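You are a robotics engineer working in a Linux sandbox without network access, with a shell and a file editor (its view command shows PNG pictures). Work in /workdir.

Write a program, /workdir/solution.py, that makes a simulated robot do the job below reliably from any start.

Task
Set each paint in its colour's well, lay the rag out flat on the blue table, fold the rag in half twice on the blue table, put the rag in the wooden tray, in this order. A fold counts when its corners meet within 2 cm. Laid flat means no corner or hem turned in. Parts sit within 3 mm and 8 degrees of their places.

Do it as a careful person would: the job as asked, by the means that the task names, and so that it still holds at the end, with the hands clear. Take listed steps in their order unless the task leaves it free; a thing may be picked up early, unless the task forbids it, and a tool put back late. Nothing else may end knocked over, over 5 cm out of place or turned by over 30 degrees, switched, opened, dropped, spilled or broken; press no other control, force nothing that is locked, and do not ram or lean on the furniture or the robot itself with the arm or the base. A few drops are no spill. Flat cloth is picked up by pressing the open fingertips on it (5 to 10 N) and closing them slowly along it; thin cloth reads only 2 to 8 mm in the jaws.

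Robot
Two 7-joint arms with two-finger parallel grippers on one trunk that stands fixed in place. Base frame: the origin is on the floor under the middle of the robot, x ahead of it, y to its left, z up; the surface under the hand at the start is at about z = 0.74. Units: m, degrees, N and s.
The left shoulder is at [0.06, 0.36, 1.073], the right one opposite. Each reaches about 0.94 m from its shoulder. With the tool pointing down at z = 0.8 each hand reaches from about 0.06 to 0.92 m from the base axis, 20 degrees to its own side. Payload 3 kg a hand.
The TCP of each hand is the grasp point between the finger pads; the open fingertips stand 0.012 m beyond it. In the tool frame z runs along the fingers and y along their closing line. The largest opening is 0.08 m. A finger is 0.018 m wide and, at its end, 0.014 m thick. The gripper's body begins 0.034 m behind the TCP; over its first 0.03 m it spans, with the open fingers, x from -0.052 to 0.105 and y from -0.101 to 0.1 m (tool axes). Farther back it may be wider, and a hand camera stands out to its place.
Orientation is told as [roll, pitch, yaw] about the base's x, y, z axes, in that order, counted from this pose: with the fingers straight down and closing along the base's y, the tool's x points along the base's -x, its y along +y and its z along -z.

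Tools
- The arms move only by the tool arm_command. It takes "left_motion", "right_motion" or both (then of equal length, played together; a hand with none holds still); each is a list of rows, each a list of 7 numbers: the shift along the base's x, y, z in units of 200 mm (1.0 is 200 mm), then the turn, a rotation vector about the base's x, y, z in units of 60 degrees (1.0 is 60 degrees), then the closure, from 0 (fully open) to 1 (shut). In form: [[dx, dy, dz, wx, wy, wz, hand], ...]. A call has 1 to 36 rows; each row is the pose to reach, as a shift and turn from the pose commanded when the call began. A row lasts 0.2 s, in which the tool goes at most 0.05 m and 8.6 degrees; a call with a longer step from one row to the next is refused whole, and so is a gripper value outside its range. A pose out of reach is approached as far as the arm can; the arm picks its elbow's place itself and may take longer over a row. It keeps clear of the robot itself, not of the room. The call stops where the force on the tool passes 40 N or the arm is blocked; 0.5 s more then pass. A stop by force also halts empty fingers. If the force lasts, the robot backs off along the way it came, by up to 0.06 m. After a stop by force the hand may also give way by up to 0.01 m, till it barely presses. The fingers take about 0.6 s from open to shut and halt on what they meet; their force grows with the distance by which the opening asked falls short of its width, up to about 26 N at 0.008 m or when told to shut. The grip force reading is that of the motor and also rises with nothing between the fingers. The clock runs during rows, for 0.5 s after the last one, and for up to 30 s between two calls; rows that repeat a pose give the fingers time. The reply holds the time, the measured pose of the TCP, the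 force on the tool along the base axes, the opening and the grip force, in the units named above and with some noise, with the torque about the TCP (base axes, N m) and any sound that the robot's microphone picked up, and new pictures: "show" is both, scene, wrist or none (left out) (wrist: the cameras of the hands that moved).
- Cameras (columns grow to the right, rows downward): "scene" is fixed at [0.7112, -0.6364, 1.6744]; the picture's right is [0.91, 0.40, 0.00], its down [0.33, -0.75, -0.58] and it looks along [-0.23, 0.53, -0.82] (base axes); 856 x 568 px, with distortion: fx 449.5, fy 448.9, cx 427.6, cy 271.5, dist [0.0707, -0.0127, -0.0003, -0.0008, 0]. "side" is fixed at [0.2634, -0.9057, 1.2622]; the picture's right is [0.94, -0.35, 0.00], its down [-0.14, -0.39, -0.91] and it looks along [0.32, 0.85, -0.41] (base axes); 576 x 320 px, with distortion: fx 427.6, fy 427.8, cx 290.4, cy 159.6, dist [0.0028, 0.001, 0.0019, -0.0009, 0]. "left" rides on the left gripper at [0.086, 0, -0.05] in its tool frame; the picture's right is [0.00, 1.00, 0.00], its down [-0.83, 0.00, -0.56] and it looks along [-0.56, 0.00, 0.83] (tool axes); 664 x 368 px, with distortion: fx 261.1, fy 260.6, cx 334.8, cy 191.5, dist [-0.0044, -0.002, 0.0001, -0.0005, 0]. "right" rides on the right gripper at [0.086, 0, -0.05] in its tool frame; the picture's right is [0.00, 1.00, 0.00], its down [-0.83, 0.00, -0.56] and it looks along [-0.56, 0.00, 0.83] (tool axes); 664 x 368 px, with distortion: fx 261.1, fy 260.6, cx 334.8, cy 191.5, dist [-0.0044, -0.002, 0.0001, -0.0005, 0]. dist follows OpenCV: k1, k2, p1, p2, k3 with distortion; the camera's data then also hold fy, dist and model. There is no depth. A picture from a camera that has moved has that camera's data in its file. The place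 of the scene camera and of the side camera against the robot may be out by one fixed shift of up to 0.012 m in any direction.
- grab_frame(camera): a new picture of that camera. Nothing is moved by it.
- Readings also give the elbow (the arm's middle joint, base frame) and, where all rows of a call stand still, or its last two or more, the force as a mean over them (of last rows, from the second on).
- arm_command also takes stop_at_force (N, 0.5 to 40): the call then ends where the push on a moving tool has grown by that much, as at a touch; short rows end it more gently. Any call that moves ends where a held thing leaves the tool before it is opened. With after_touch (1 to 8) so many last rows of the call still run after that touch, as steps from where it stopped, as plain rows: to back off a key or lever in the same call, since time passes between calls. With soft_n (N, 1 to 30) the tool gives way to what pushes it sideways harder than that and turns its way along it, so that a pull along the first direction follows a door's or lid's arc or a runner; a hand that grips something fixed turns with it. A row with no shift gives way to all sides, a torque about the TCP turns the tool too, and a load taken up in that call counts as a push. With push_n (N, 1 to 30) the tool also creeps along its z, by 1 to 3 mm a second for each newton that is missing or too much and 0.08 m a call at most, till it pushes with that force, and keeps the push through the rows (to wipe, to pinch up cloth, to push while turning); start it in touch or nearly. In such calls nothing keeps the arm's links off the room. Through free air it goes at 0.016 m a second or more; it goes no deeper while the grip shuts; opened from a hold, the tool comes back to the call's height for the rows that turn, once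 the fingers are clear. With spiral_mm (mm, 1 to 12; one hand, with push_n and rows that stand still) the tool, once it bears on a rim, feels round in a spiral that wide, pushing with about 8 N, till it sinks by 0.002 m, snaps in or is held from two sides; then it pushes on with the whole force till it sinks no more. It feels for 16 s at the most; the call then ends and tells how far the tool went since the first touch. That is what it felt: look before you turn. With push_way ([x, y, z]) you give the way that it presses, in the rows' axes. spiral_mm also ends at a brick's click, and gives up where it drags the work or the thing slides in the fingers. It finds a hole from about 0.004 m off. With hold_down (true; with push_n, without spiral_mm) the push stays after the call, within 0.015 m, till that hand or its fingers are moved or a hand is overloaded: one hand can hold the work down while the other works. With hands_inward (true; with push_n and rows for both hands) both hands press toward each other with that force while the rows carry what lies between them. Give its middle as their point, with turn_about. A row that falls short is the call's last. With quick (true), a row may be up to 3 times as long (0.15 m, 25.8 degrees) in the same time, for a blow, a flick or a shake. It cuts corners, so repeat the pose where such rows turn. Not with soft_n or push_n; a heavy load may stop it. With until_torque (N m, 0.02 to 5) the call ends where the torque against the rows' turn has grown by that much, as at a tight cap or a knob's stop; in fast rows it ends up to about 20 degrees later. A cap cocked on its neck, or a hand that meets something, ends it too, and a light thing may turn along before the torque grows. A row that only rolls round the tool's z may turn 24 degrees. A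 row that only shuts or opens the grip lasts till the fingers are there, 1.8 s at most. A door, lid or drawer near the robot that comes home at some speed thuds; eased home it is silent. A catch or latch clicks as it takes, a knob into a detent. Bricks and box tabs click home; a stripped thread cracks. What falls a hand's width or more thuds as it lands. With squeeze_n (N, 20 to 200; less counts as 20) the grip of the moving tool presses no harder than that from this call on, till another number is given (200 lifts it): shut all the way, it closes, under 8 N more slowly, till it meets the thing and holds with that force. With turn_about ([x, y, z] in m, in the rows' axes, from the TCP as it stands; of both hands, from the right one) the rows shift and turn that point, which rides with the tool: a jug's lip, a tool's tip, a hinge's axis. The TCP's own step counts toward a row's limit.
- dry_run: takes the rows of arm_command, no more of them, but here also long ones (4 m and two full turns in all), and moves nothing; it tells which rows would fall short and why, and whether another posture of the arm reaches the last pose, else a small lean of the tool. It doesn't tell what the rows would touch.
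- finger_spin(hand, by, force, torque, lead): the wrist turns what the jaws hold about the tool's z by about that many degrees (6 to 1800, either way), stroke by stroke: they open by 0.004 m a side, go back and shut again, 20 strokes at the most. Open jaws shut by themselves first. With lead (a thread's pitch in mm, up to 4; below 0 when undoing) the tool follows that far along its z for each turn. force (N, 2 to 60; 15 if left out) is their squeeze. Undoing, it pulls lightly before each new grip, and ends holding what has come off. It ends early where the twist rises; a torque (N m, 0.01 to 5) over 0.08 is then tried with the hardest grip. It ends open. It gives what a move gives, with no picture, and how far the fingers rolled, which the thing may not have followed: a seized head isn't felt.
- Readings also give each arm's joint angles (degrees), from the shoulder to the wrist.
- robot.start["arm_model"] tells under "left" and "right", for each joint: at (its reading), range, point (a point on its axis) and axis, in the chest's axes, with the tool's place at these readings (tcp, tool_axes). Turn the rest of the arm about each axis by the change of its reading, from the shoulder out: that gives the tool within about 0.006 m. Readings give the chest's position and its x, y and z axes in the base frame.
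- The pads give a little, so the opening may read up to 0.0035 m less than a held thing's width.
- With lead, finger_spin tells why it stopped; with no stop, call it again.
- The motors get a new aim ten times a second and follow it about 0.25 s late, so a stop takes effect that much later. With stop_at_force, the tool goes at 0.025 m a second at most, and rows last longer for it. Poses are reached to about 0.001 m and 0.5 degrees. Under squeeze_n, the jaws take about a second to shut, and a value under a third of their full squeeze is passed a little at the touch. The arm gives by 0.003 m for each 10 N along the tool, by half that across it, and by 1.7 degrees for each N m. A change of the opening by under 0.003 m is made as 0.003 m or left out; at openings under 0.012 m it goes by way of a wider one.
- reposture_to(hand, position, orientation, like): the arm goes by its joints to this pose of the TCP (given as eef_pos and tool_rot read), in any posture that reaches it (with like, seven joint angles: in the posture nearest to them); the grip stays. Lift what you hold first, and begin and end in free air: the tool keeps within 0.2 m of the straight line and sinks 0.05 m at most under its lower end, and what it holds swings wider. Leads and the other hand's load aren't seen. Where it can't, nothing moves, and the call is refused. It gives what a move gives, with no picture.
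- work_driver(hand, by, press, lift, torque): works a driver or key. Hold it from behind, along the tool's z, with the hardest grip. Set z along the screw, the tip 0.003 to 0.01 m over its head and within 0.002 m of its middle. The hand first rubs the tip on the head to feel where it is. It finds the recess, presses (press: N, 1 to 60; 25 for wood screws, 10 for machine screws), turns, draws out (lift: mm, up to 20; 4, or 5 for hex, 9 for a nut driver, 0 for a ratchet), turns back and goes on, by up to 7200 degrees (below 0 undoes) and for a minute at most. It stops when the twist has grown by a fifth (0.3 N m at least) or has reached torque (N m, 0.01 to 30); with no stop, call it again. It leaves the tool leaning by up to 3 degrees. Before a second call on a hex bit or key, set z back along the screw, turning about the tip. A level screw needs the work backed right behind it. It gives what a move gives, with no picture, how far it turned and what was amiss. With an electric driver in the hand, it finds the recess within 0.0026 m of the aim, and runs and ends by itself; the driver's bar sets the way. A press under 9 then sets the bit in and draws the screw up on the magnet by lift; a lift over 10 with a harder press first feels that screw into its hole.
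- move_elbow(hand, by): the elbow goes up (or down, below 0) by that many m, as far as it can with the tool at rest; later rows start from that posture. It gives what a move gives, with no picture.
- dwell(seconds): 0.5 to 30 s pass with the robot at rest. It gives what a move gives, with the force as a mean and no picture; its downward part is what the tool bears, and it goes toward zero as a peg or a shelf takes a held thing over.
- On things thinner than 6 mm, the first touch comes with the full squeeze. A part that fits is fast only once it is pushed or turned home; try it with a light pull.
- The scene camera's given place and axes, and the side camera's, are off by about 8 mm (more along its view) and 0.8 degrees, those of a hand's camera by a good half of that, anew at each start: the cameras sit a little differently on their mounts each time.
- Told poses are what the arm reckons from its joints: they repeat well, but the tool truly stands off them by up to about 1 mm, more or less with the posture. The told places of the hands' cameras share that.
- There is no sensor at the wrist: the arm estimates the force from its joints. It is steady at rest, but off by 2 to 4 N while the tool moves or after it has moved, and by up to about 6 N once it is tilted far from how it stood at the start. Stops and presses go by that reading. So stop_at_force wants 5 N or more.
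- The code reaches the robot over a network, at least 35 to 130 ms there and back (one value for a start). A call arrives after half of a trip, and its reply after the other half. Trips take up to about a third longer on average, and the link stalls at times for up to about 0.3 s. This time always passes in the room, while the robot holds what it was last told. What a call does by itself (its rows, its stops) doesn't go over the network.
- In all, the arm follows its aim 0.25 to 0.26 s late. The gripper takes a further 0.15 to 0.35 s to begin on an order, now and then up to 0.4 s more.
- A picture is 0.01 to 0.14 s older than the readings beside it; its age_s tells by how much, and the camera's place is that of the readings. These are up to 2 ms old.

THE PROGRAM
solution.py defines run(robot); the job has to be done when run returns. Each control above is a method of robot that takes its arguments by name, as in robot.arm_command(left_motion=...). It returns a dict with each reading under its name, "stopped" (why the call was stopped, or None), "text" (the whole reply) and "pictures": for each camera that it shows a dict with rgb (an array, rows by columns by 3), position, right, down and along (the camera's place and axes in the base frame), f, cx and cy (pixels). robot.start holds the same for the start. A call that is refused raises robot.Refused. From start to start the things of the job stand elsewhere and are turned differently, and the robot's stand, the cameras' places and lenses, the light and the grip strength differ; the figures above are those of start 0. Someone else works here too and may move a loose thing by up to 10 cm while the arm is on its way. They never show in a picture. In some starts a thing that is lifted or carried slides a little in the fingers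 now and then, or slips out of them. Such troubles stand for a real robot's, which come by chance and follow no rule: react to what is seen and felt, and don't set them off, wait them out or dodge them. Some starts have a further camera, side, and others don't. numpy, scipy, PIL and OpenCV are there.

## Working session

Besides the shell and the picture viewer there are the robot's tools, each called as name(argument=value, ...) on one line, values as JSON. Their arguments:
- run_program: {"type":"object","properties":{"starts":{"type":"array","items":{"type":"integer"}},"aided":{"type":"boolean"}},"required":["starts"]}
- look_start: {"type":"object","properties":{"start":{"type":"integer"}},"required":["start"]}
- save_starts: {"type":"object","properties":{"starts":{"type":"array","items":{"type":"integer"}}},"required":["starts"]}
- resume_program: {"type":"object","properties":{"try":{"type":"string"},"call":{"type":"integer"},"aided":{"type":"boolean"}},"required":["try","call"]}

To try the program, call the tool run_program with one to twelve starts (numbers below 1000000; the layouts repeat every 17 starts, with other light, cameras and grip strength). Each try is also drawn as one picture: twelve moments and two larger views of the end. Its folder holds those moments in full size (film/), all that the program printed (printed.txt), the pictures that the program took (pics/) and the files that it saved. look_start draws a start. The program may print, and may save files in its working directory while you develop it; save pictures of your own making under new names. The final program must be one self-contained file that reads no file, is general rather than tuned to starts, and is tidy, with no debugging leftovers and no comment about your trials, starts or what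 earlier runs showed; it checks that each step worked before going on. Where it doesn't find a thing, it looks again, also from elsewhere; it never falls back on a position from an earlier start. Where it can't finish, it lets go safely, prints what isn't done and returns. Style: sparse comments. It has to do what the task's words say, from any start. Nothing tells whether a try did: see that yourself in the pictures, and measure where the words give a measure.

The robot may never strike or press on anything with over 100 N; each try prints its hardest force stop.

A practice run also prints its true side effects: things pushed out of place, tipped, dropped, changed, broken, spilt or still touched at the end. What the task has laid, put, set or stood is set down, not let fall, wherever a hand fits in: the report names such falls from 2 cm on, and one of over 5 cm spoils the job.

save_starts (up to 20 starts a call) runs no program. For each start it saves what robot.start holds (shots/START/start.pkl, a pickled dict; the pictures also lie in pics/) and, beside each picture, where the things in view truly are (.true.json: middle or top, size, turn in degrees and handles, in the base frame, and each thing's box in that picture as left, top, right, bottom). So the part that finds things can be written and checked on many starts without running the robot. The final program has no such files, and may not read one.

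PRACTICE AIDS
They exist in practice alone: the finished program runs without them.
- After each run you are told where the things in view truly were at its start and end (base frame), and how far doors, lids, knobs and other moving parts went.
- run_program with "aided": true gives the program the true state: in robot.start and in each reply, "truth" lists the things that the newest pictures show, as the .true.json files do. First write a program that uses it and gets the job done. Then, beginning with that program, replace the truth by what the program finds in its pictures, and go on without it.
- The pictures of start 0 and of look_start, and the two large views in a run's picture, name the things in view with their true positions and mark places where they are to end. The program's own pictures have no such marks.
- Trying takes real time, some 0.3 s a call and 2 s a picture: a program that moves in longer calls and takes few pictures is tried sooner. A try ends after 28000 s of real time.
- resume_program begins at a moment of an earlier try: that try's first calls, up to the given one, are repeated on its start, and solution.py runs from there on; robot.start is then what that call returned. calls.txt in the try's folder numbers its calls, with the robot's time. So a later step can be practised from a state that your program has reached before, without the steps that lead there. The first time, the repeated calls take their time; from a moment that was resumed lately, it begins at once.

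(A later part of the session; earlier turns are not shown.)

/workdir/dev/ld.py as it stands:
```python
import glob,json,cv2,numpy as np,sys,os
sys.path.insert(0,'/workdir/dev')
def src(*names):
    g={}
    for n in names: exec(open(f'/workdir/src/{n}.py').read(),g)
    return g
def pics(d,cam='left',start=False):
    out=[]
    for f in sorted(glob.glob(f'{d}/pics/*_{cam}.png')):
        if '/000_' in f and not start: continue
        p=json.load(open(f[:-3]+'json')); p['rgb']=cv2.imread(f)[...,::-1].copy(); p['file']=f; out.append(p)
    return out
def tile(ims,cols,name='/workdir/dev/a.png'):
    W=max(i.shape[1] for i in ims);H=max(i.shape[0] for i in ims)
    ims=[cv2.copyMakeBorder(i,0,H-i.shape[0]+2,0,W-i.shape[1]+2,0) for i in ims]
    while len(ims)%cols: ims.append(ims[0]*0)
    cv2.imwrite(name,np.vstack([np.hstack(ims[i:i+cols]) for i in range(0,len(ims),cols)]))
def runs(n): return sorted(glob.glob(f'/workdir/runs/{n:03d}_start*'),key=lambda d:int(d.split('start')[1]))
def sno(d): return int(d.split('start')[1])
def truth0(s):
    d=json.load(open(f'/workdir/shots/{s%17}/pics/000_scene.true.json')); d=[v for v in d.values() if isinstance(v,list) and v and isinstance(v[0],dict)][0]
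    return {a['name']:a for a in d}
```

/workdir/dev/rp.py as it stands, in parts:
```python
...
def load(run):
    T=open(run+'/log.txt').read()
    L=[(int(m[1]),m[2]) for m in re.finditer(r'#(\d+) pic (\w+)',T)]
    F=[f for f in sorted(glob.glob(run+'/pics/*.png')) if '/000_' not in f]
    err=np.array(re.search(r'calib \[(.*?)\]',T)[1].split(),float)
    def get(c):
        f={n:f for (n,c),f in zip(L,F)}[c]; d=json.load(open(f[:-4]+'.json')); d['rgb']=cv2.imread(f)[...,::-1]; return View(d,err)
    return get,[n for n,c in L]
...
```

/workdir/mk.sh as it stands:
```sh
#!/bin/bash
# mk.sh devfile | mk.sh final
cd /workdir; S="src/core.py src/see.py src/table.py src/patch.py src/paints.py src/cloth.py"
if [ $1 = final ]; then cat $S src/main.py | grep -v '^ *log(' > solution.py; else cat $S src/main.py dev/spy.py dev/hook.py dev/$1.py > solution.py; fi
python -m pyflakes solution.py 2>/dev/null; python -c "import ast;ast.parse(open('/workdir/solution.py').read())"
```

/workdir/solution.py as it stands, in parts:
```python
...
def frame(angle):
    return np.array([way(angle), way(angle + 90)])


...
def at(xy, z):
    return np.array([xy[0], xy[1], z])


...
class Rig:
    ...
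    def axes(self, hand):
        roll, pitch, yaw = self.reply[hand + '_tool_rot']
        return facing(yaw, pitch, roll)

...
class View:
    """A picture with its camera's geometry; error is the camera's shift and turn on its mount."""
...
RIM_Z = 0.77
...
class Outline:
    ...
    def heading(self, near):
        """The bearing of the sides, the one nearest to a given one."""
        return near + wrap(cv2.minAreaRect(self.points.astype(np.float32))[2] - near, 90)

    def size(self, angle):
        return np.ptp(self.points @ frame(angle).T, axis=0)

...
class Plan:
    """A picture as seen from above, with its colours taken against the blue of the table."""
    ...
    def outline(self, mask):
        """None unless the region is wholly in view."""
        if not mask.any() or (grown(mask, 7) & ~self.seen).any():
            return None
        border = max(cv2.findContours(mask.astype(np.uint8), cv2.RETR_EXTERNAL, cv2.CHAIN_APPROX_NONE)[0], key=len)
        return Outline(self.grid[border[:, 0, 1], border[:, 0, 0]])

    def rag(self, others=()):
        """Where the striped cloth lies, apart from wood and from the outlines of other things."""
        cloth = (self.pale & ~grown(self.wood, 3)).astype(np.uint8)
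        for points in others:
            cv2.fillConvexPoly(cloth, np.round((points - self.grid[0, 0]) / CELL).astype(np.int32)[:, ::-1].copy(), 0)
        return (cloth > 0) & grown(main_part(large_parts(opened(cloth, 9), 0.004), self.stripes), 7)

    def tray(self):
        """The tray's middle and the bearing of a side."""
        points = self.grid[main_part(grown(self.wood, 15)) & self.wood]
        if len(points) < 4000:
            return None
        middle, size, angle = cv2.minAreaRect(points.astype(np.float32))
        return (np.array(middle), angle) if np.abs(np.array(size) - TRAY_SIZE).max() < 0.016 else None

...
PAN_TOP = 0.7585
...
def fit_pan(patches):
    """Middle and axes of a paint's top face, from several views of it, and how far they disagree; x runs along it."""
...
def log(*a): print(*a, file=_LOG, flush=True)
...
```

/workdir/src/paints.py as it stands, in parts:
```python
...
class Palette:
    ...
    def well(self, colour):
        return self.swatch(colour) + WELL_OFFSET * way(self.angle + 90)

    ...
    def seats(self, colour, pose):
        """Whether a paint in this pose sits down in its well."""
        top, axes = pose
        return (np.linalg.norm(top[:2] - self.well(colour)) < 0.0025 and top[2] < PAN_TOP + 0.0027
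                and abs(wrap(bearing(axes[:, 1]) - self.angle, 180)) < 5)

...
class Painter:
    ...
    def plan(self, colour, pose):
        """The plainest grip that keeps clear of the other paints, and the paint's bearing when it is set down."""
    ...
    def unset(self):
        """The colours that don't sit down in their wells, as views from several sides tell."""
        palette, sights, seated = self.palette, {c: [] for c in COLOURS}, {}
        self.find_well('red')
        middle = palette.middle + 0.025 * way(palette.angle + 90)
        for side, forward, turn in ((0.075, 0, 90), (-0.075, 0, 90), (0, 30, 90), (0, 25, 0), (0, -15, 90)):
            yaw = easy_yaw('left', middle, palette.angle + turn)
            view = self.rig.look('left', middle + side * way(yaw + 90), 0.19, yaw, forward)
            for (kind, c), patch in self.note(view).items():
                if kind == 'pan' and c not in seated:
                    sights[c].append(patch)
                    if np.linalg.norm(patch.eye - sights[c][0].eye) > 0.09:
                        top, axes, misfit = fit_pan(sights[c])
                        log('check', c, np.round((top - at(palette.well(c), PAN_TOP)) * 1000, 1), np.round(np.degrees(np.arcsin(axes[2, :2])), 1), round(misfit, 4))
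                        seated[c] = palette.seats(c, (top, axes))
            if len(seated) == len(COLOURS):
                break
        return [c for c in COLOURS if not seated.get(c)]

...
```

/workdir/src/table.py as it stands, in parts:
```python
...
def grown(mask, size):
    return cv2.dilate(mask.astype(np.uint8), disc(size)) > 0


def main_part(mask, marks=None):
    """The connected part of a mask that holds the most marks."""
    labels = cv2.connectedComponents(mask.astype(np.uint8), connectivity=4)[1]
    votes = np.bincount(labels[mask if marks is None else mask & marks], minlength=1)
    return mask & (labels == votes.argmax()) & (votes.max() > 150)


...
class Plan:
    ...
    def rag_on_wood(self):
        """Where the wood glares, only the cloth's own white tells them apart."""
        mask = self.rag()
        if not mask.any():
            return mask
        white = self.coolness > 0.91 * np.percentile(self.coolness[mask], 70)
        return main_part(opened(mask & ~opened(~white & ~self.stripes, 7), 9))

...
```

View /workdir/dev/a.png

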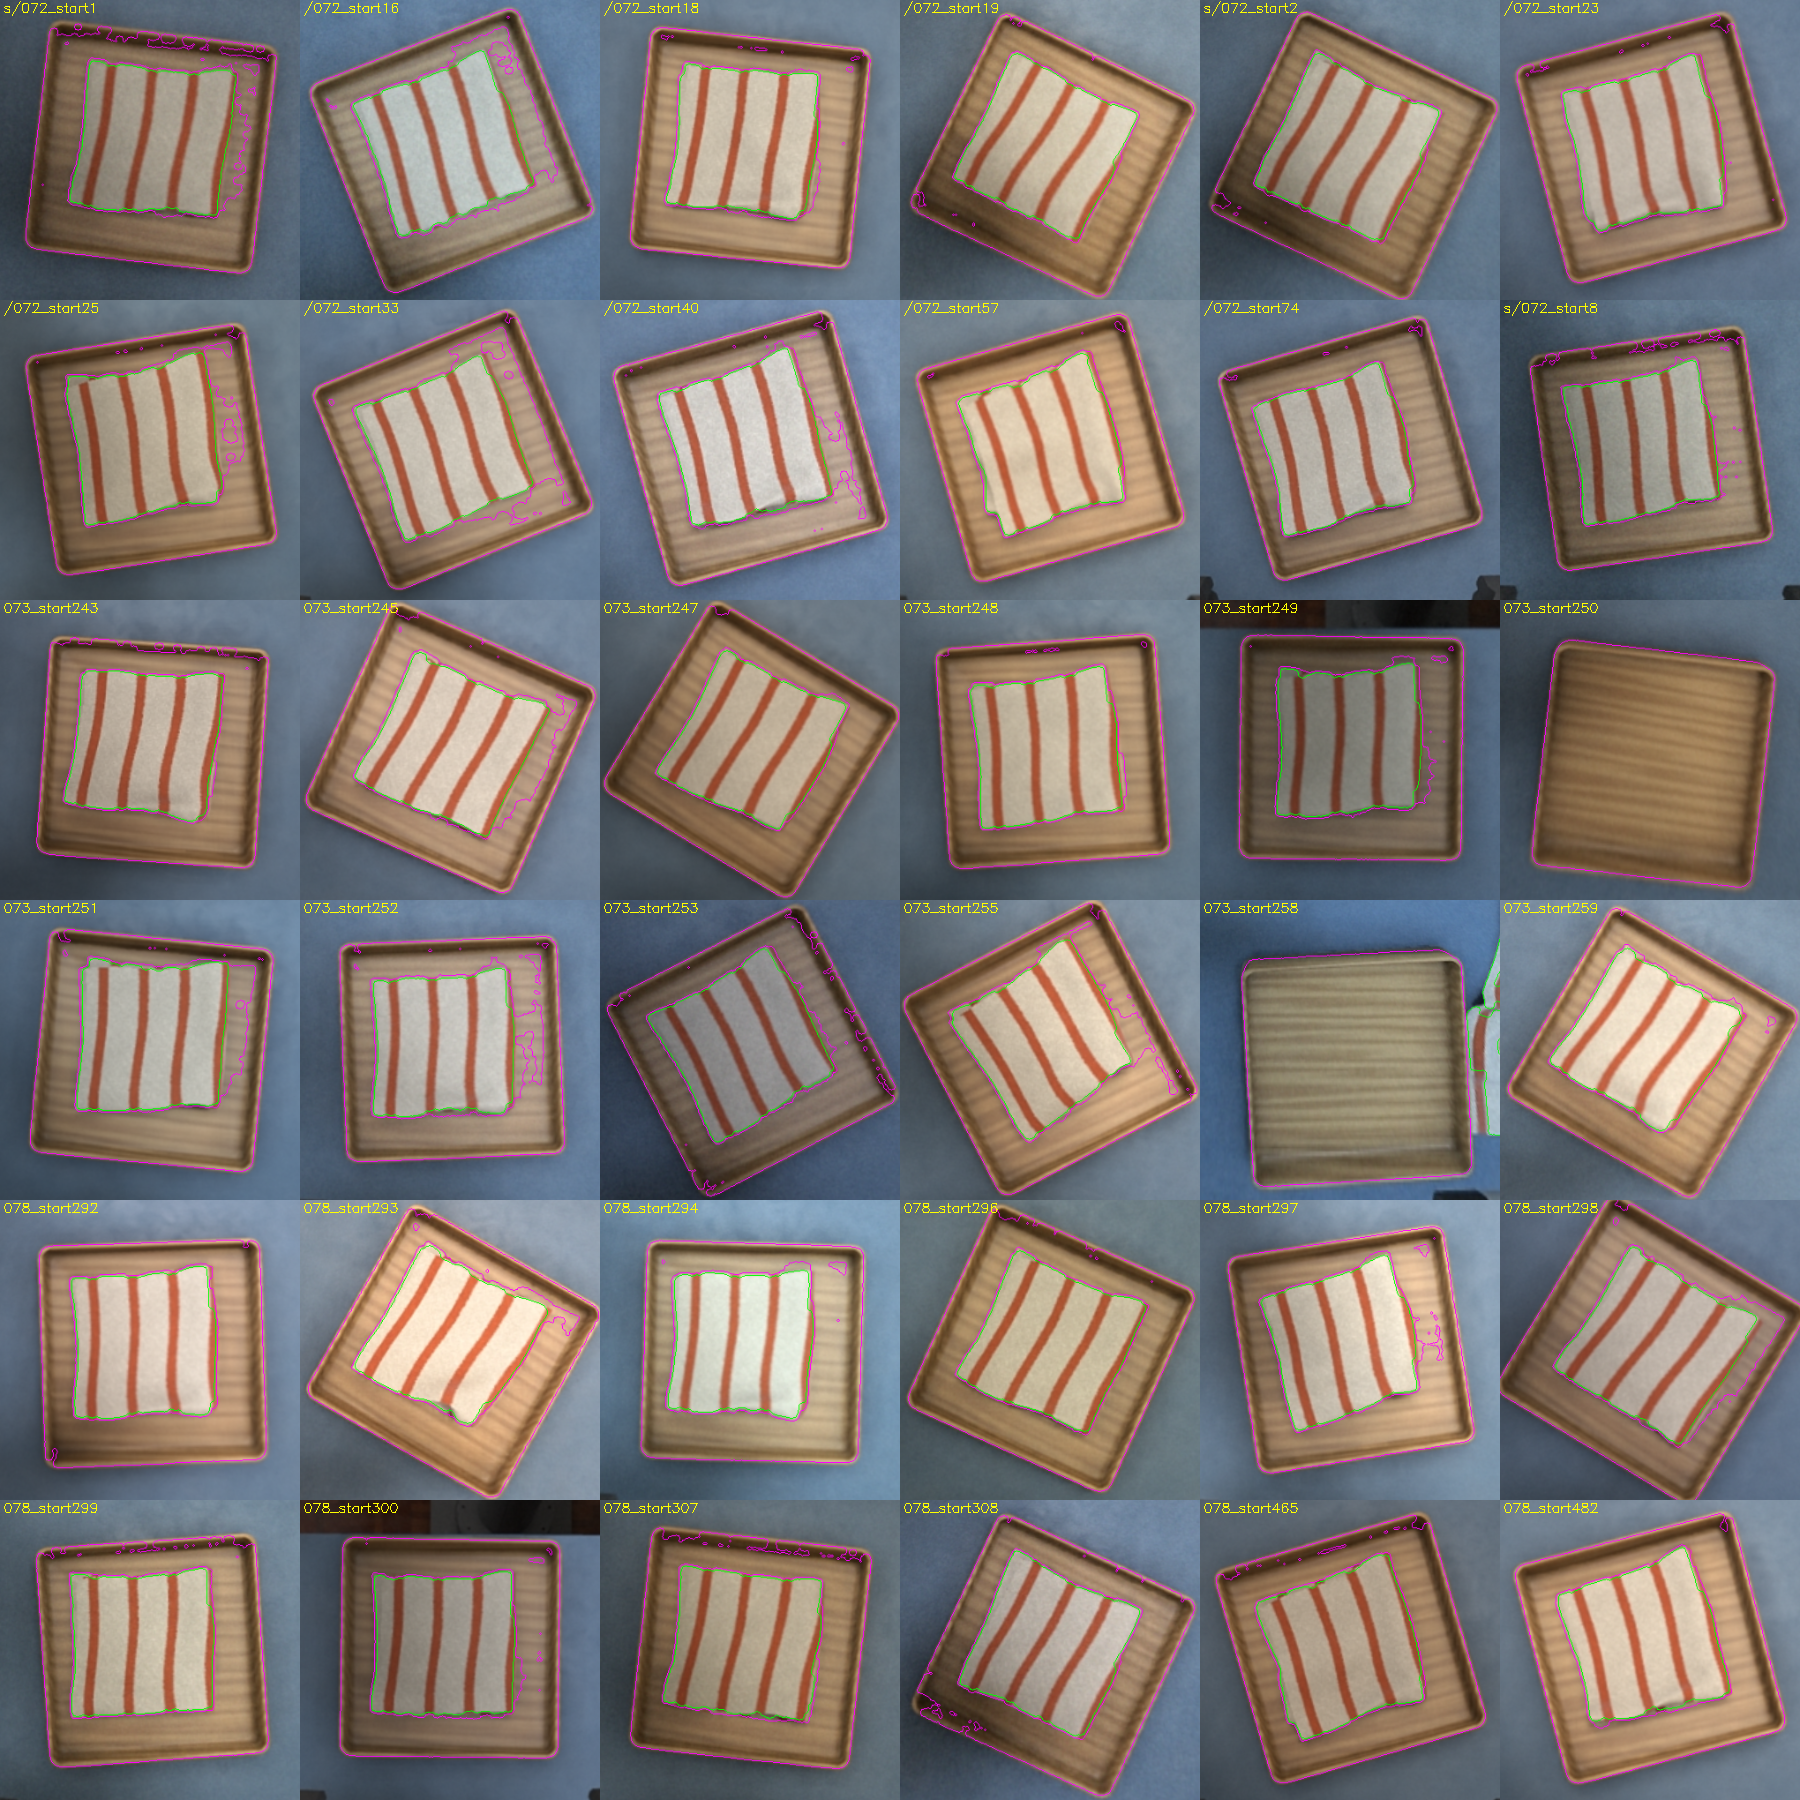

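```bash
cd /workdir; cat > dev/intray2.py <<'E'
exec(open('/workdir/dev/intray.py').read().split('def last')[0])
S=[]
for run in sorted(sum((glob.glob(f'/workdir/runs/{r}_start*') for r in sys.argv[1:]),[])):
    for f in sorted(glob.glob(run+'/pics/*_right.png'))[-5:]:
        d=json.load(open(f[:-4]+'.json')); d['rgb']=cv2.imread(f)[...,::-1].copy(); v=View(d)
        t=Plan(v,RIM_Z).tray()
        if not t: continue
        p=Plan(v,0.748); o=p.outline(p.rag_on_wood()); m=p.rag()
        if not m.any() or np.linalg.norm(p.grid[m].mean(0)-t[0])>0.06: continue
        if not o: print('NONE',f); continue
        s=np.r_[np.sort(o.size(o.heading(0))), np.abs((o.points-t[0])@frame(t[1]).T).max()]; S.append(s)
        if s[0]<0.15 or s[1]>0.18 or s[2]>0.11: print(f,s)
S=np.array(S); print(len(S),S.min(0),S.max(0))
E
python dev/intray2.py 070 071 072 073 078
python - <<'E'
p='/workdir/src/paints.py'; s=open(p).read()
s=s.replace("""                        top, axes, misfit = fit_pan(sights[c])
                        log('check', c, np.round((top - at(palette.well(c), PAN_TOP)) * 1000, 1), np.round(np.degrees(np.arcsin(axes[2, :2])), 1), round(misfit, 4))
                        seated[c] = palette.seats(c, (top, axes))
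""","""                        seated[c] = palette.seats(c, fit_pan(sights[c])[:2])
""")
open(p,'w').write(s)
E
./mk.sh final; grep -n "log(\|I(\|open(\|truth" solution.py; wc solution.py; python dev/fake.py | tail -5; awk '{ if (length($0)>130) print FILENAME": "FNR": "length($0) }' solution.py
```

```text
132 [0.156 0.162 0.083] [0.172 0.177 0.108]
 1466  8335 71158 solution.py
Done
297 calls
solution.py: 1301: 134
solution.py: 1353: 132
```

```bash
cd /workdir; rm -rf src_079; cp -r src src_079; cat dev/res.py
```

```text
from ld import *
import re
def nums(l,k): return np.array(re.search(k+r' \[(.*?)\]',l)[1].split(),float)
def rel(l,ref=3):
    P=np.array([nums(l,' u'),nums(l,' v'),nums(l,' z')]).T; return P
f=lambda a:','.join('%d'%x for x in a)
for d in runs(int(sys.argv[1])):
    L=open(d+'/log.txt').read().split('\n'); o=[str(sno(d))]; last=''; uv=''; ck=[]; np_=0
    for l in L:
        if l.startswith('VAR'): o.append('<'+l[4:]+'>')
        if l.startswith('N table'): o.append('e'+l.split()[2])
        if l.startswith('UV'): uv=l
        if l.startswith('N shut') and ' False ' in l: o.append('MISS:'+l.split()[1][5:])
        if l.startswith('N low') and l!='N low 42': o.append('s'+l.split()[2])
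        if l.startswith('N first_fold') and uv: P=rel(uv); o.append('F1 '+f(P[0]-P[3])+' '+f(P[1]-P[2])+('' if 'True' in l else ' NO'))
        if l.startswith('N second_fold') and uv: P=rel(uv); o.append('| F2 '+' '.join(f(P[i]-P[3]) for i in range(3))+' ='+uv.split('max ')[1].split()[0]+('' if 'True' in l else ' NO'))
        if l.startswith('N in_tray'): last=l
        elif l.startswith('UV tray'):
            P=rel(l); P[:,:2]=P[:,:2]@np.array([[1,-1],[1,1]])/-2**.5; o.append('| T '+' '.join(f(P[i]-P[3]) for i in range(3))+' ='+l.split('max ')[1].split()[0]+('' if 'True' in last else ' NO '+last[10:]))
        if re.search(r'STOP.*(40 N|block|left the)|TEXT.*reach.*\(row',l): o.append('{'+re.sub(r'\(the readings.*|stopped in | hand out of reach, approached as far as the arm can:|the force on the tool passed its limit at ','',l.strip())[:90]+'}')
        if l.startswith(('TROUBLE','  File')) or re.match('[A-Za-z]*Error',l): o.append('!! '+l[:120])
        if l.startswith('check'): ck.append(l)
        if l.startswith('pan '): np_+=1
        if l.startswith('N table') and ck: o.insert(1,f'P{np_}/{len(ck)}')
        if l.startswith('N time'): o.append('t%d/%s'%(float(l.split()[2]),l.split()[4]))
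    print(' '.join(o))
```

run_program(starts=[500,501,502,503,504,505,506,507,508,509,510,511])

```text
start 500: the program ran to its end; ended at 555 s after 312 calls; force stops 0; side effects: none; picture: runs/079_start500/film.png
truly, at the start (base frame, m): enamel palette middle [0.63, 0.363, 0.745], turned -29.0 degrees; paint pan middle [0.429, 0.368, 0.751], turned -81.0 degrees; paint pan middle [0.444, 0.276, 0.751], turned -76.0 degrees; paint pan middle [0.414, 0.459, 0.751], turned -86.0 degrees; paint pan middle [0.421, 0.414, 0.751], turned -76.0 degrees; paint pan middle [0.437, 0.322, 0.751], turned -86.0 degrees; rag middle [0.567, 0.094, 0.751], its own corners [[0.426, 0.194, 0.741], [0.43, 0.02, 0.744], [0.714, -0.027, 0.741], [0.704, 0.186, 0.741]], 58% lying open; blue table top [0.695, 0.09, 0.74], turned 90.0 degrees; cloth tray top [0.587, -0.157, 0.745], turned -114.0 degrees; grey paint tray middle [0.429, 0.368, 0.745], turned -81.0 degrees; wooden tray middle [0.587, -0.157, 0.755], turned -114.0 degrees
truly, at the end (base frame, m): enamel palette middle [0.63, 0.364, 0.745], turned -29.0 degrees; paint pan middle [0.56, 0.415, 0.752], turned -29.0 degrees; paint pan middle [0.597, 0.394, 0.752], turned -29.0 degrees; paint pan middle [0.635, 0.372, 0.752], turned -29.0 degrees; paint pan middle [0.673, 0.352, 0.752], turned -29.0 degrees; paint pan middle [0.71, 0.331, 0.752], turned -29.0 degrees; rag middle [0.573, -0.156, 0.75], its own corners [[0.472, -0.203, 0.746], [0.469, -0.197, 0.75], [0.473, -0.191, 0.752], [0.481, -0.204, 0.746]], 28% lying open; blue table top [0.695, 0.09, 0.74], turned 90.0 degrees; cloth tray top [0.581, -0.15, 0.745], turned -113.0 degrees; grey paint tray middle [0.429, 0.368,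 0.745], turned -81.0 degrees; wooden tray middle [0.581, -0.15, 0.755], turned -113.0 degrees
Done

start 501: the program ran to its end; ended at 574 s after 323 calls; force stops 0; side effects: none; picture: runs/079_start501/film.png
truly, at the start (base frame, m): enamel palette middle [0.585, 0.395, 0.745], turned -96.0 degrees; paint pan middle [0.461, 0.416, 0.751], turned -96.0 degrees; paint pan middle [0.451, 0.324, 0.751], turned -91.0 degrees; paint pan middle [0.472, 0.509, 0.751], turned -101.0 degrees; paint pan middle [0.466, 0.463, 0.751], turned -91.0 degrees; paint pan middle [0.456, 0.37, 0.751], turned -101.0 degrees; rag middle [0.567, 0.145, 0.752], its own corners [[0.426, 0.244, 0.741], [0.43, 0.07, 0.744], [0.705, 0.035, 0.769], [0.703, 0.235, 0.741]], 55% lying open; blue table top [0.695, 0.14, 0.74], turned 90.0 degrees; cloth tray top [0.582, -0.079, 0.745], turned -81.0 degrees; grey paint tray middle [0.461, 0.416, 0.745], turned -96.0 degrees; wooden tray middle [0.582, -0.079, 0.755], turned -81.0 degrees
truly, at the end (base frame, m): enamel palette middle [0.585, 0.395, 0.745], turned -96.0 degrees; paint pan middle [0.604, 0.479, 0.752], turned -96.0 degrees; paint pan middle [0.6, 0.436, 0.752], turned -97.0 degrees; paint pan middle [0.596, 0.394, 0.752], turned -96.0 degrees; paint pan middle [0.591, 0.35, 0.752], turned -96.0 degrees; paint pan middle [0.586, 0.308, 0.752], turned -96.0 degrees; rag middle [0.572, -0.086, 0.75], its own corners [[0.503, -0.173, 0.749], [0.508, -0.177, 0.751], [0.505, -0.167, 0.753], [0.509, -0.17, 0.746]], 27% lying open; blue table top [0.695, 0.14, 0.74], turned 90.0 degrees; cloth tray top [0.579, -0.078, 0.745], turned -82.0 degrees; grey paint tray middle [0.461, 0.416, 0.745],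 turned -97.0 degrees; wooden tray middle [0.579, -0.078, 0.755], turned -82.0 degrees
Done

start 502: the program ran to its end; ended at 585 s after 312 calls; force stops 0; side effects: none; picture: runs/079_start502/film.png
truly, at the start (base frame, m): enamel palette middle [0.653, 0.397, 0.745], turned -96.0 degrees; paint pan middle [0.494, 0.487, 0.751], turned -103.0 degrees; paint pan middle [0.473, 0.396, 0.751], turned -98.0 degrees; paint pan middle [0.516, 0.577, 0.751], turned -108.0 degrees; paint pan middle [0.505, 0.532, 0.751], turned -98.0 degrees; paint pan middle [0.484, 0.441, 0.751], turned -108.0 degrees; rag middle [0.617, 0.144, 0.75], its own corners [[0.476, 0.244, 0.741], [0.479, 0.07, 0.744], [0.764, 0.023, 0.741], [0.754, 0.235, 0.741]], 59% lying open; blue table top [0.745, 0.14, 0.74], turned 90.0 degrees; cloth tray top [0.62, -0.118, 0.745], turned -122.0 degrees; wooden tray middle [0.62, -0.118, 0.755], turned -122.0 degrees; grey paint tray middle [0.494, 0.487, 0.745], turned -103.0 degrees
truly, at the end (base frame, m): enamel palette middle [0.652, 0.396, 0.745], turned -96.0 degrees; paint pan middle [0.671, 0.48, 0.752], turned -96.0 degrees; paint pan middle [0.667, 0.438, 0.752], turned -97.0 degrees; paint pan middle [0.661, 0.395, 0.752], turned -96.0 degrees; paint pan middle [0.657, 0.353, 0.752], turned -96.0 degrees; paint pan middle [0.653, 0.309, 0.752], turned -96.0 degrees; rag middle [0.612, -0.119, 0.75], its own corners [[0.504, -0.147, 0.749], [0.503, -0.142, 0.75], [0.508, -0.134, 0.752], [0.511, -0.146, 0.746]], 27% lying open; blue table top [0.745, 0.14, 0.74], turned 90.0 degrees; cloth tray top [0.621, -0.117, 0.745], turned -123.0 degrees; grey paint tray middle [0.494, 0.486, 0.745], turned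 -103.0 degrees; wooden tray middle [0.621, -0.117, 0.755], turned -123.0 degrees
Done

start 503: the program ran to its end; ended at 575 s after 314 calls; force stops 0; side effects: none; picture: runs/079_start503/film.png
truly, at the start (base frame, m): enamel palette middle [0.577, 0.557, 0.745], turned 84.0 degrees; paint pan middle [0.419, 0.531, 0.751], turned -83.0 degrees; paint pan middle [0.43, 0.439, 0.751], turned -78.0 degrees; paint pan middle [0.408, 0.624, 0.751], turned -88.0 degrees; paint pan middle [0.414, 0.578, 0.751], turned -78.0 degrees; paint pan middle [0.425, 0.485, 0.751], turned -88.0 degrees; rag middle [0.567, 0.244, 0.75], its own corners [[0.425, 0.344, 0.741], [0.429, 0.17, 0.744], [0.714, 0.123, 0.741], [0.704, 0.336, 0.741]], 59% lying open; blue table top [0.695, 0.24, 0.74], turned 90.0 degrees; cloth tray top [0.636, -0.047, 0.745], turned -86.0 degrees; grey paint tray middle [0.419, 0.531, 0.745], turned -83.0 degrees; wooden tray middle [0.636, -0.047, 0.755], turned -86.0 degrees
truly, at the end (base frame, m): enamel palette middle [0.578, 0.557, 0.745], turned 84.0 degrees; paint pan middle [0.559, 0.473, 0.752], turned -96.0 degrees; paint pan middle [0.564, 0.515, 0.752], turned -96.0 degrees; paint pan middle [0.567, 0.559, 0.752], turned -96.0 degrees; paint pan middle [0.572, 0.601, 0.752], turned -95.0 degrees; paint pan middle [0.577, 0.644, 0.752], turned -96.0 degrees; rag middle [0.633, -0.053, 0.751], its own corners [[0.567, -0.141, 0.749], [0.571, -0.141, 0.751], [0.57, -0.136, 0.752], [0.569, -0.14, 0.746]], 26% lying open; blue table top [0.695, 0.24, 0.74], turned 90.0 degrees; cloth tray top [0.639, -0.046, 0.745], turned -86.0 degrees; grey paint tray middle [0.419, 0.531, 0.745], turned -83.0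 degrees
Done

start 504: the program ran to its end; ended at 166 s after 118 calls; force stops 0; side effects: none; picture: runs/079_start504/film.png
truly, at the start (base frame, m): enamel palette middle [0.632, 0.472, 0.745], turned -14.0 degrees; paint pan middle [0.429, 0.47, 0.751], turned -98.0 degrees; paint pan middle [0.416, 0.378, 0.751], turned -93.0 degrees; paint pan middle [0.442, 0.562, 0.751], turned -103.0 degrees; paint pan middle [0.435, 0.516, 0.751], turned -93.0 degrees; paint pan middle [0.423, 0.424, 0.751], turned -103.0 degrees; rag middle [0.567, 0.144, 0.75], its own corners [[0.425, 0.244, 0.741], [0.429, 0.07, 0.744], [0.714, 0.023, 0.741], [0.704, 0.236, 0.741]], 59% lying open; blue table top [0.695, 0.14, 0.74], turned 90.0 degrees; cloth tray top [0.485, -0.171, 0.745], turned -91.0 degrees; wooden tray middle [0.485, -0.171, 0.755], turned -91.0 degrees; grey paint tray middle [0.429, 0.47, 0.745], turned -98.0 degrees
truly, at the end (base frame, m): enamel palette middle [0.632, 0.473, 0.745], turned -14.0 degrees; paint pan middle [0.551, 0.503, 0.752], turned -13.0 degrees; paint pan middle [0.592, 0.493, 0.752], turned -14.0 degrees; paint pan middle [0.634, 0.483, 0.752], turned -14.0 degrees; paint pan middle [0.676, 0.473, 0.752], turned -14.0 degrees; paint pan middle [0.718, 0.463, 0.752], turned -14.0 degrees; rag middle [0.567, 0.144, 0.75], its own corners [[0.425, 0.244, 0.741], [0.429, 0.07, 0.744], [0.714, 0.023, 0.741], [0.704, 0.236, 0.741]], 59% lying open; blue table top [0.695, 0.14, 0.74], turned 90.0 degrees; cloth tray top [0.485, -0.171, 0.745], turned -91.0 degrees; grey paint tray middle [0.429, 0.47, 0.745], turned -98.0 degrees; wooden tray middle [0.485, -0.171, 0.755], turned -91.0 degrees
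Stopped: the wooden tray wasn't found
Not done: lay the rag flat, fold the rag twice, put the rag in the wooden tray

start 505: the program ran to its end; ended at 554 s after 310 calls; force stops 0; side effects: none; picture: runs/079_start505/film.png
truly, at the start (base frame, m): enamel palette middle [0.667, 0.545, 0.745], turned -101.0 degrees; paint pan middle [0.533, 0.552, 0.751], turned -87.0 degrees; paint pan middle [0.538, 0.459, 0.751], turned -82.0 degrees; paint pan middle [0.528, 0.645, 0.751], turned -92.0 degrees; paint pan middle [0.53, 0.598, 0.751], turned -82.0 degrees; paint pan middle [0.535, 0.505, 0.751], turned -92.0 degrees; rag middle [0.667, 0.244, 0.75], its own corners [[0.525, 0.344, 0.741], [0.529, 0.17, 0.744], [0.814, 0.123, 0.741], [0.804, 0.336, 0.741]], 59% lying open; blue table top [0.795, 0.24, 0.74], turned 90.0 degrees; cloth tray top [0.75, -0.062, 0.745], turned -97.0 degrees; grey paint tray middle [0.533, 0.552, 0.745], turned -87.0 degrees; wooden tray middle [0.75, -0.062, 0.755], turned -97.0 degrees
truly, at the end (base frame, m): enamel palette middle [0.667, 0.545, 0.745], turned -101.0 degrees; paint pan middle [0.693, 0.627, 0.752], turned -101.0 degrees; paint pan middle [0.685, 0.586, 0.752], turned -101.0 degrees; paint pan middle [0.677, 0.543, 0.752], turned -101.0 degrees; paint pan middle [0.669, 0.501, 0.752], turned -101.0 degrees; paint pan middle [0.66, 0.459, 0.752], turned -101.0 degrees; rag middle [0.742, -0.08, 0.75], its own corners [[0.651, -0.146, 0.751], [0.656, -0.143, 0.752], [0.655, -0.136, 0.753], [0.656, -0.144, 0.746]], 26% lying open; blue table top [0.795, 0.24, 0.74], turned 90.0 degrees; cloth tray top [0.75, -0.066, 0.745], turned -97.0 degrees; grey paint tray middle [0.533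, 0.552, 0.745], turned -87.0 degrees
Done

start 506: the program ran to its end; ended at 571 s after 316 calls; force stops 0; side effects: none; picture: runs/079_start506/film.png
truly, at the start (base frame, m): enamel palette middle [0.621, 0.31, 0.745], turned 88.0 degrees; paint pan middle [0.469, 0.42, 0.751], turned -76.0 degrees; paint pan middle [0.491, 0.33, 0.751], turned -71.0 degrees; paint pan middle [0.448, 0.511, 0.751], turned -81.0 degrees; paint pan middle [0.458, 0.466, 0.751], turned -71.0 degrees; paint pan middle [0.48, 0.375, 0.751], turned -81.0 degrees; rag middle [0.567, 0.094, 0.75], its own corners [[0.426, 0.194, 0.741], [0.429, 0.02, 0.744], [0.714, -0.027, 0.741], [0.704, 0.185, 0.741]], 59% lying open; blue table top [0.695, 0.09, 0.74], turned 90.0 degrees; cloth tray top [0.642, -0.185, 0.745], turned -96.0 degrees; wooden tray middle [0.642, -0.185, 0.755], turned -96.0 degrees; grey paint tray middle [0.469, 0.42, 0.745], turned -76.0 degrees
truly, at the end (base frame, m): enamel palette middle [0.62, 0.309, 0.745], turned 88.0 degrees; paint pan middle [0.608, 0.224, 0.752], turned -91.0 degrees; paint pan middle [0.609, 0.266, 0.752], turned -92.0 degrees; paint pan middle [0.61, 0.309, 0.752], turned -92.0 degrees; paint pan middle [0.611, 0.352, 0.752], turned -91.0 degrees; paint pan middle [0.613, 0.396, 0.752], turned -91.0 degrees; rag middle [0.641, -0.193, 0.75], its own corners [[0.551, -0.259, 0.751], [0.561, -0.267, 0.753], [0.562, -0.258, 0.753], [0.557, -0.258, 0.746]], 27% lying open; blue table top [0.695, 0.09, 0.74], turned 90.0 degrees; cloth tray top [0.648, -0.187, 0.745], turned -96.0 degrees; grey paint tray middle [0.469, 0.42, 0.745], turned -76.0 degrees; wooden tray middle [0.648, -0.187, 0.755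], turned -96.0 degrees
Done

start 507: the program ran to its end; ended at 629 s after 335 calls; force stops 0; side effects: none; picture: runs/079_start507/film.png
truly, at the start (base frame, m): enamel palette middle [0.63, 0.506, 0.745], turned 105.0 degrees; paint pan middle [0.443, 0.534, 0.751], turned -98.0 degrees; paint pan middle [0.429, 0.442, 0.751], turned -93.0 degrees; paint pan middle [0.456, 0.626, 0.751], turned -103.0 degrees; paint pan middle [0.449, 0.58, 0.751], turned -93.0 degrees; paint pan middle [0.436, 0.488, 0.751], turned -103.0 degrees; rag middle [0.567, 0.245, 0.752], its own corners [[0.426, 0.344, 0.741], [0.43, 0.169, 0.744], [0.705, 0.124, 0.741], [0.703, 0.336, 0.741]], 57% lying open; blue table top [0.695, 0.24, 0.74], turned 90.0 degrees; cloth tray top [0.544, 0.02, 0.745], turned -88.0 degrees; wooden tray middle [0.544, 0.02, 0.755], turned -88.0 degrees; grey paint tray middle [0.443, 0.534, 0.745], turned -98.0 degrees
truly, at the end (base frame, m): enamel palette middle [0.63, 0.505, 0.745], turned 104.0 degrees; paint pan middle [0.642, 0.42, 0.752], turned -76.0 degrees; paint pan middle [0.631, 0.462, 0.752], turned -76.0 degrees; paint pan middle [0.621, 0.503, 0.752], turned -76.0 degrees; paint pan middle [0.61, 0.545, 0.752], turned -76.0 degrees; paint pan middle [0.599, 0.586, 0.752], turned -75.0 degrees; rag middle [0.532, 0.026, 0.752], its own corners [[0.457, -0.054, 0.748], [0.468, -0.058, 0.75], [0.469, -0.053, 0.752], [0.458, -0.05, 0.746]], 26% lying open; blue table top [0.695, 0.24, 0.74], turned 90.0 degrees; cloth tray top [0.545, 0.022, 0.745], turned -89.0 degrees; grey paint tray middle [0.443, 0.534, 0.745], turned -98.0 degrees
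Done

start 508: the program ran to its end; ended at 575 s after 309 calls; force stops 0; side effects: none; picture: runs/079_start508/film.png
truly, at the start (base frame, m): enamel palette middle [0.669, 0.414, 0.745], turned 155.0 degrees; paint pan middle [0.461, 0.435, 0.751], turned -89.0 degrees; paint pan middle [0.462, 0.342, 0.751], turned -84.0 degrees; paint pan middle [0.459, 0.527, 0.751], turned -94.0 degrees; paint pan middle [0.46, 0.481, 0.751], turned -84.0 degrees; paint pan middle [0.461, 0.388, 0.751], turned -94.0 degrees; rag middle [0.617, 0.145, 0.752], its own corners [[0.476, 0.244, 0.741], [0.479, 0.07, 0.744], [0.754, 0.023, 0.741], [0.753, 0.237, 0.741]], 57% lying open; blue table top [0.745, 0.14, 0.74], turned 90.0 degrees; cloth tray top [0.635, -0.104, 0.745], turned -63.0 degrees; wooden tray middle [0.635, -0.104, 0.755], turned -63.0 degrees; grey paint tray middle [0.461, 0.435, 0.745], turned -89.0 degrees
truly, at the end (base frame, m): enamel palette middle [0.669, 0.414, 0.745], turned 155.0 degrees; paint pan middle [0.742, 0.368, 0.752], turned -25.0 degrees; paint pan middle [0.703, 0.386, 0.752], turned -25.0 degrees; paint pan middle [0.665, 0.404, 0.752], turned -25.0 degrees; paint pan middle [0.625, 0.423, 0.752], turned -25.0 degrees; paint pan middle [0.586, 0.441, 0.752], turned -25.0 degrees; rag middle [0.623, -0.12, 0.754], its own corners [[0.596, -0.225, 0.748], [0.605, -0.224, 0.75], [0.6, -0.222, 0.752], [0.598, -0.221, 0.746]], 26% lying open; blue table top [0.745, 0.14, 0.74], turned 90.0 degrees; cloth tray top [0.629, -0.108, 0.745], turned -64.0 degrees; grey paint tray middle [0.461, 0.435, 0.745], turned -89.0 degrees; wooden tray middle [0.629, -0.108, 0.755], turned -64.0 degrees
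Done

start 509: the program ran to its end; ended at 569 s after 312 calls; force stops 0; side effects: none; picture: runs/079_start509/film.png
truly, at the start (base frame, m): enamel palette middle [0.633, 0.579, 0.745], turned -103.0 degrees; paint pan middle [0.482, 0.574, 0.751], turned -86.0 degrees; paint pan middle [0.489, 0.481, 0.751], turned -81.0 degrees; paint pan middle [0.475, 0.666, 0.751], turned -91.0 degrees; paint pan middle [0.479, 0.62, 0.751], turned -81.0 degrees; paint pan middle [0.486, 0.528, 0.751], turned -91.0 degrees; rag middle [0.616, 0.246, 0.754], its own corners [[0.476, 0.337, 0.741], [0.481, 0.172, 0.746], [0.752, 0.115, 0.741], [0.751, 0.337, 0.741]], 57% lying open; blue table top [0.745, 0.24, 0.74], turned 90.0 degrees; cloth tray top [0.59, 0.034, 0.745], turned -67.0 degrees; grey paint tray middle [0.482, 0.574, 0.745], turned -86.0 degrees; wooden tray middle [0.59, 0.034, 0.755], turned -67.0 degrees
truly, at the end (base frame, m): enamel palette middle [0.633, 0.579, 0.745], turned -103.0 degrees; paint pan middle [0.662, 0.661, 0.752], turned -103.0 degrees; paint pan middle [0.652, 0.619, 0.752], turned -103.0 degrees; paint pan middle [0.643, 0.577, 0.752], turned -103.0 degrees; paint pan middle [0.633, 0.535, 0.752], turned -103.0 degrees; paint pan middle [0.623, 0.494, 0.752], turned -103.0 degrees; rag middle [0.587, 0.02, 0.75], its own corners [[0.544, -0.084, 0.752], [0.545, -0.076, 0.752], [0.541, -0.073, 0.754], [0.545, -0.08, 0.746]], 27% lying open; blue table top [0.745, 0.24, 0.74], turned 90.0 degrees; cloth tray top [0.586, 0.032, 0.745], turned -68.0 degrees; grey paint tray middle [0.482, 0.574, 0.745], turned -86.0 degrees
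Done

start 510: the program ran to its end; ended at 598 s after 311 calls; force stops 0; side effects: none; picture: runs/079_start510/film.png
truly, at the start (base frame, m): enamel palette middle [0.623, 0.586, 0.745], turned 150.0 degrees; paint pan middle [0.438, 0.526, 0.751], turned -86.0 degrees; paint pan middle [0.445, 0.433, 0.751], turned -81.0 degrees; paint pan middle [0.431, 0.619, 0.751], turned -91.0 degrees; paint pan middle [0.435, 0.572, 0.751], turned -81.0 degrees; paint pan middle [0.441, 0.48, 0.751], turned -91.0 degrees; rag middle [0.567, 0.194, 0.751], its own corners [[0.426, 0.294, 0.741], [0.43, 0.12, 0.744], [0.711, 0.071, 0.741], [0.704, 0.285, 0.741]], 58% lying open; blue table top [0.695, 0.19, 0.74], turned 90.0 degrees; cloth tray top [0.554, -0.078, 0.745], turned -62.0 degrees; wooden tray middle [0.554, -0.078, 0.755], turned -62.0 degrees; grey paint tray middle [0.438, 0.526, 0.745], turned -86.0 degrees
truly, at the end (base frame, m): enamel palette middle [0.623, 0.586, 0.745], turned 150.0 degrees; paint pan middle [0.692, 0.535, 0.752], turned -30.0 degrees; paint pan middle [0.655, 0.556, 0.752], turned -30.0 degrees; paint pan middle [0.617, 0.577, 0.752], turned -30.0 degrees; paint pan middle [0.581, 0.599, 0.752], turned -30.0 degrees; paint pan middle [0.542, 0.62, 0.752], turned -30.0 degrees; rag middle [0.546, -0.082, 0.75], its own corners [[0.512, -0.188, 0.749], [0.519, -0.189, 0.75], [0.518, -0.181, 0.752], [0.516, -0.183, 0.746]], 27% lying open; blue table top [0.695, 0.19, 0.74], turned 90.0 degrees; cloth tray top [0.549, -0.072, 0.745], turned -61.0 degrees; grey paint tray middle [0.438, 0.526, 0.745], turned -86.0 degrees; wooden tray middle [0.549, -0.072, 0.755], turned -61.0 degrees
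Done

start 511: the program ran to its end; ended at 612 s after 325 calls; force stops 0; side effects: none; picture: runs/079_start511/film.png
truly, at the start (base frame, m): enamel palette middle [0.578, 0.441, 0.745], turned -78.0 degrees; paint pan middle [0.404, 0.49, 0.751], turned -69.0 degrees; paint pan middle [0.437, 0.404, 0.751], turned -64.0 degrees; paint pan middle [0.371, 0.577, 0.751], turned -74.0 degrees; paint pan middle [0.387, 0.534, 0.751], turned -64.0 degrees; paint pan middle [0.421, 0.447, 0.751], turned -74.0 degrees; rag middle [0.517, 0.194, 0.751], its own corners [[0.376, 0.294, 0.741], [0.38, 0.12, 0.744], [0.659, 0.072, 0.741], [0.654, 0.285, 0.741]], 57% lying open; blue table top [0.645, 0.19, 0.74], turned 90.0 degrees; cloth tray top [0.501, -0.035, 0.745], turned -96.0 degrees; wooden tray middle [0.501, -0.035, 0.755], turned -96.0 degrees; grey paint tray middle [0.404, 0.49, 0.745], turned -69.0 degrees
truly, at the end (base frame, m): enamel palette middle [0.576, 0.442, 0.745], turned -77.0 degrees; paint pan middle [0.567, 0.529, 0.752], turned -77.0 degrees; paint pan middle [0.576, 0.486, 0.752], turned -77.0 degrees; paint pan middle [0.586, 0.445, 0.752], turned -76.0 degrees; paint pan middle [0.595, 0.403, 0.752], turned -76.0 degrees; paint pan middle [0.605, 0.361, 0.752], turned -77.0 degrees; rag middle [0.495, -0.03, 0.75], its own corners [[0.407, -0.1, 0.748], [0.411, -0.103, 0.75], [0.411, -0.092, 0.752], [0.414, -0.094, 0.746]], 27% lying open; blue table top [0.645, 0.19, 0.74], turned 90.0 degrees; cloth tray top [0.501, -0.032, 0.745], turned -97.0 degrees; grey paint tray middle [0.404, 0.49, 0.745], turned -69.0 degrees
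Done
```

```bash
cd /workdir; cat > dev/t504.py <<'E'
exec(open('/workdir/dev/intray.py').read().split('def last')[0])
tiles=[]
for f in sorted(glob.glob(sys.argv[1]+'/pics/*_right.png'))[1:7]:
    d=json.load(open(f[:-4]+'.json')); d['rgb']=cv2.imread(f)[...,::-1].copy(); v=View(d)
    p=Plan(v,RIM_Z); rgb=v.plan(p.grid,RIM_Z)[0]
    m=main_part(grown(p.wood,15))&p.wood; pts=p.grid[m]
    print(f,p.tray(),len(pts),cv2.minAreaRect(pts.astype(np.float32)) if len(pts) else None)
    im=rgb.copy(); im[~p.seen]//=3; im[p.wood&grown(~p.wood,5)]=(255,0,255); im[p.table&grown(~p.table,5)]=(0,255,255)
    tiles.append(np.hstack([cv2.resize(v.rgb,(578,320)),cv2.resize(im,(440,320))]))
cv2.imwrite('/workdir/dev/a.png',np.vstack(tiles)[...,::-1])
E
python dev/t504.py runs/079_start504
```

```text
runs/079_start504/pics/125_right.png None 46229 ((0.4988219141960144, -0.16581317782402039), (0.21800000965595245, 0.22199997305870056), 90.0)
runs/079_start504/pics/127_right.png None 46290 ((0.49793505668640137, -0.16556747257709503), (0.21858206391334534, 0.2230364978313446), 89.59933471679688)
runs/079_start504/pics/129_right.png None 48848 ((0.49594101309776306, -0.17285820841789246), (0.2239999771118164, 0.244999960064888), 0.0)
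runs/079_start504/pics/131_right.png None 15048 ((0.5741070508956909, -0.17295333743095398), (0.07499997317790985, 0.22099995613098145), 0.0)
runs/079_start504/pics/134_right.png None 45911 ((0.4889982342720032, -0.1696447730064392), (0.21870926022529602, 0.21749158203601837), 89.61024475097656)
runs/079_start504/pics/136_right.png None 27818 ((0.4914923310279846, -0.15429913997650146), (0.218999981880188, 0.21299996972084045), 90.0)
```

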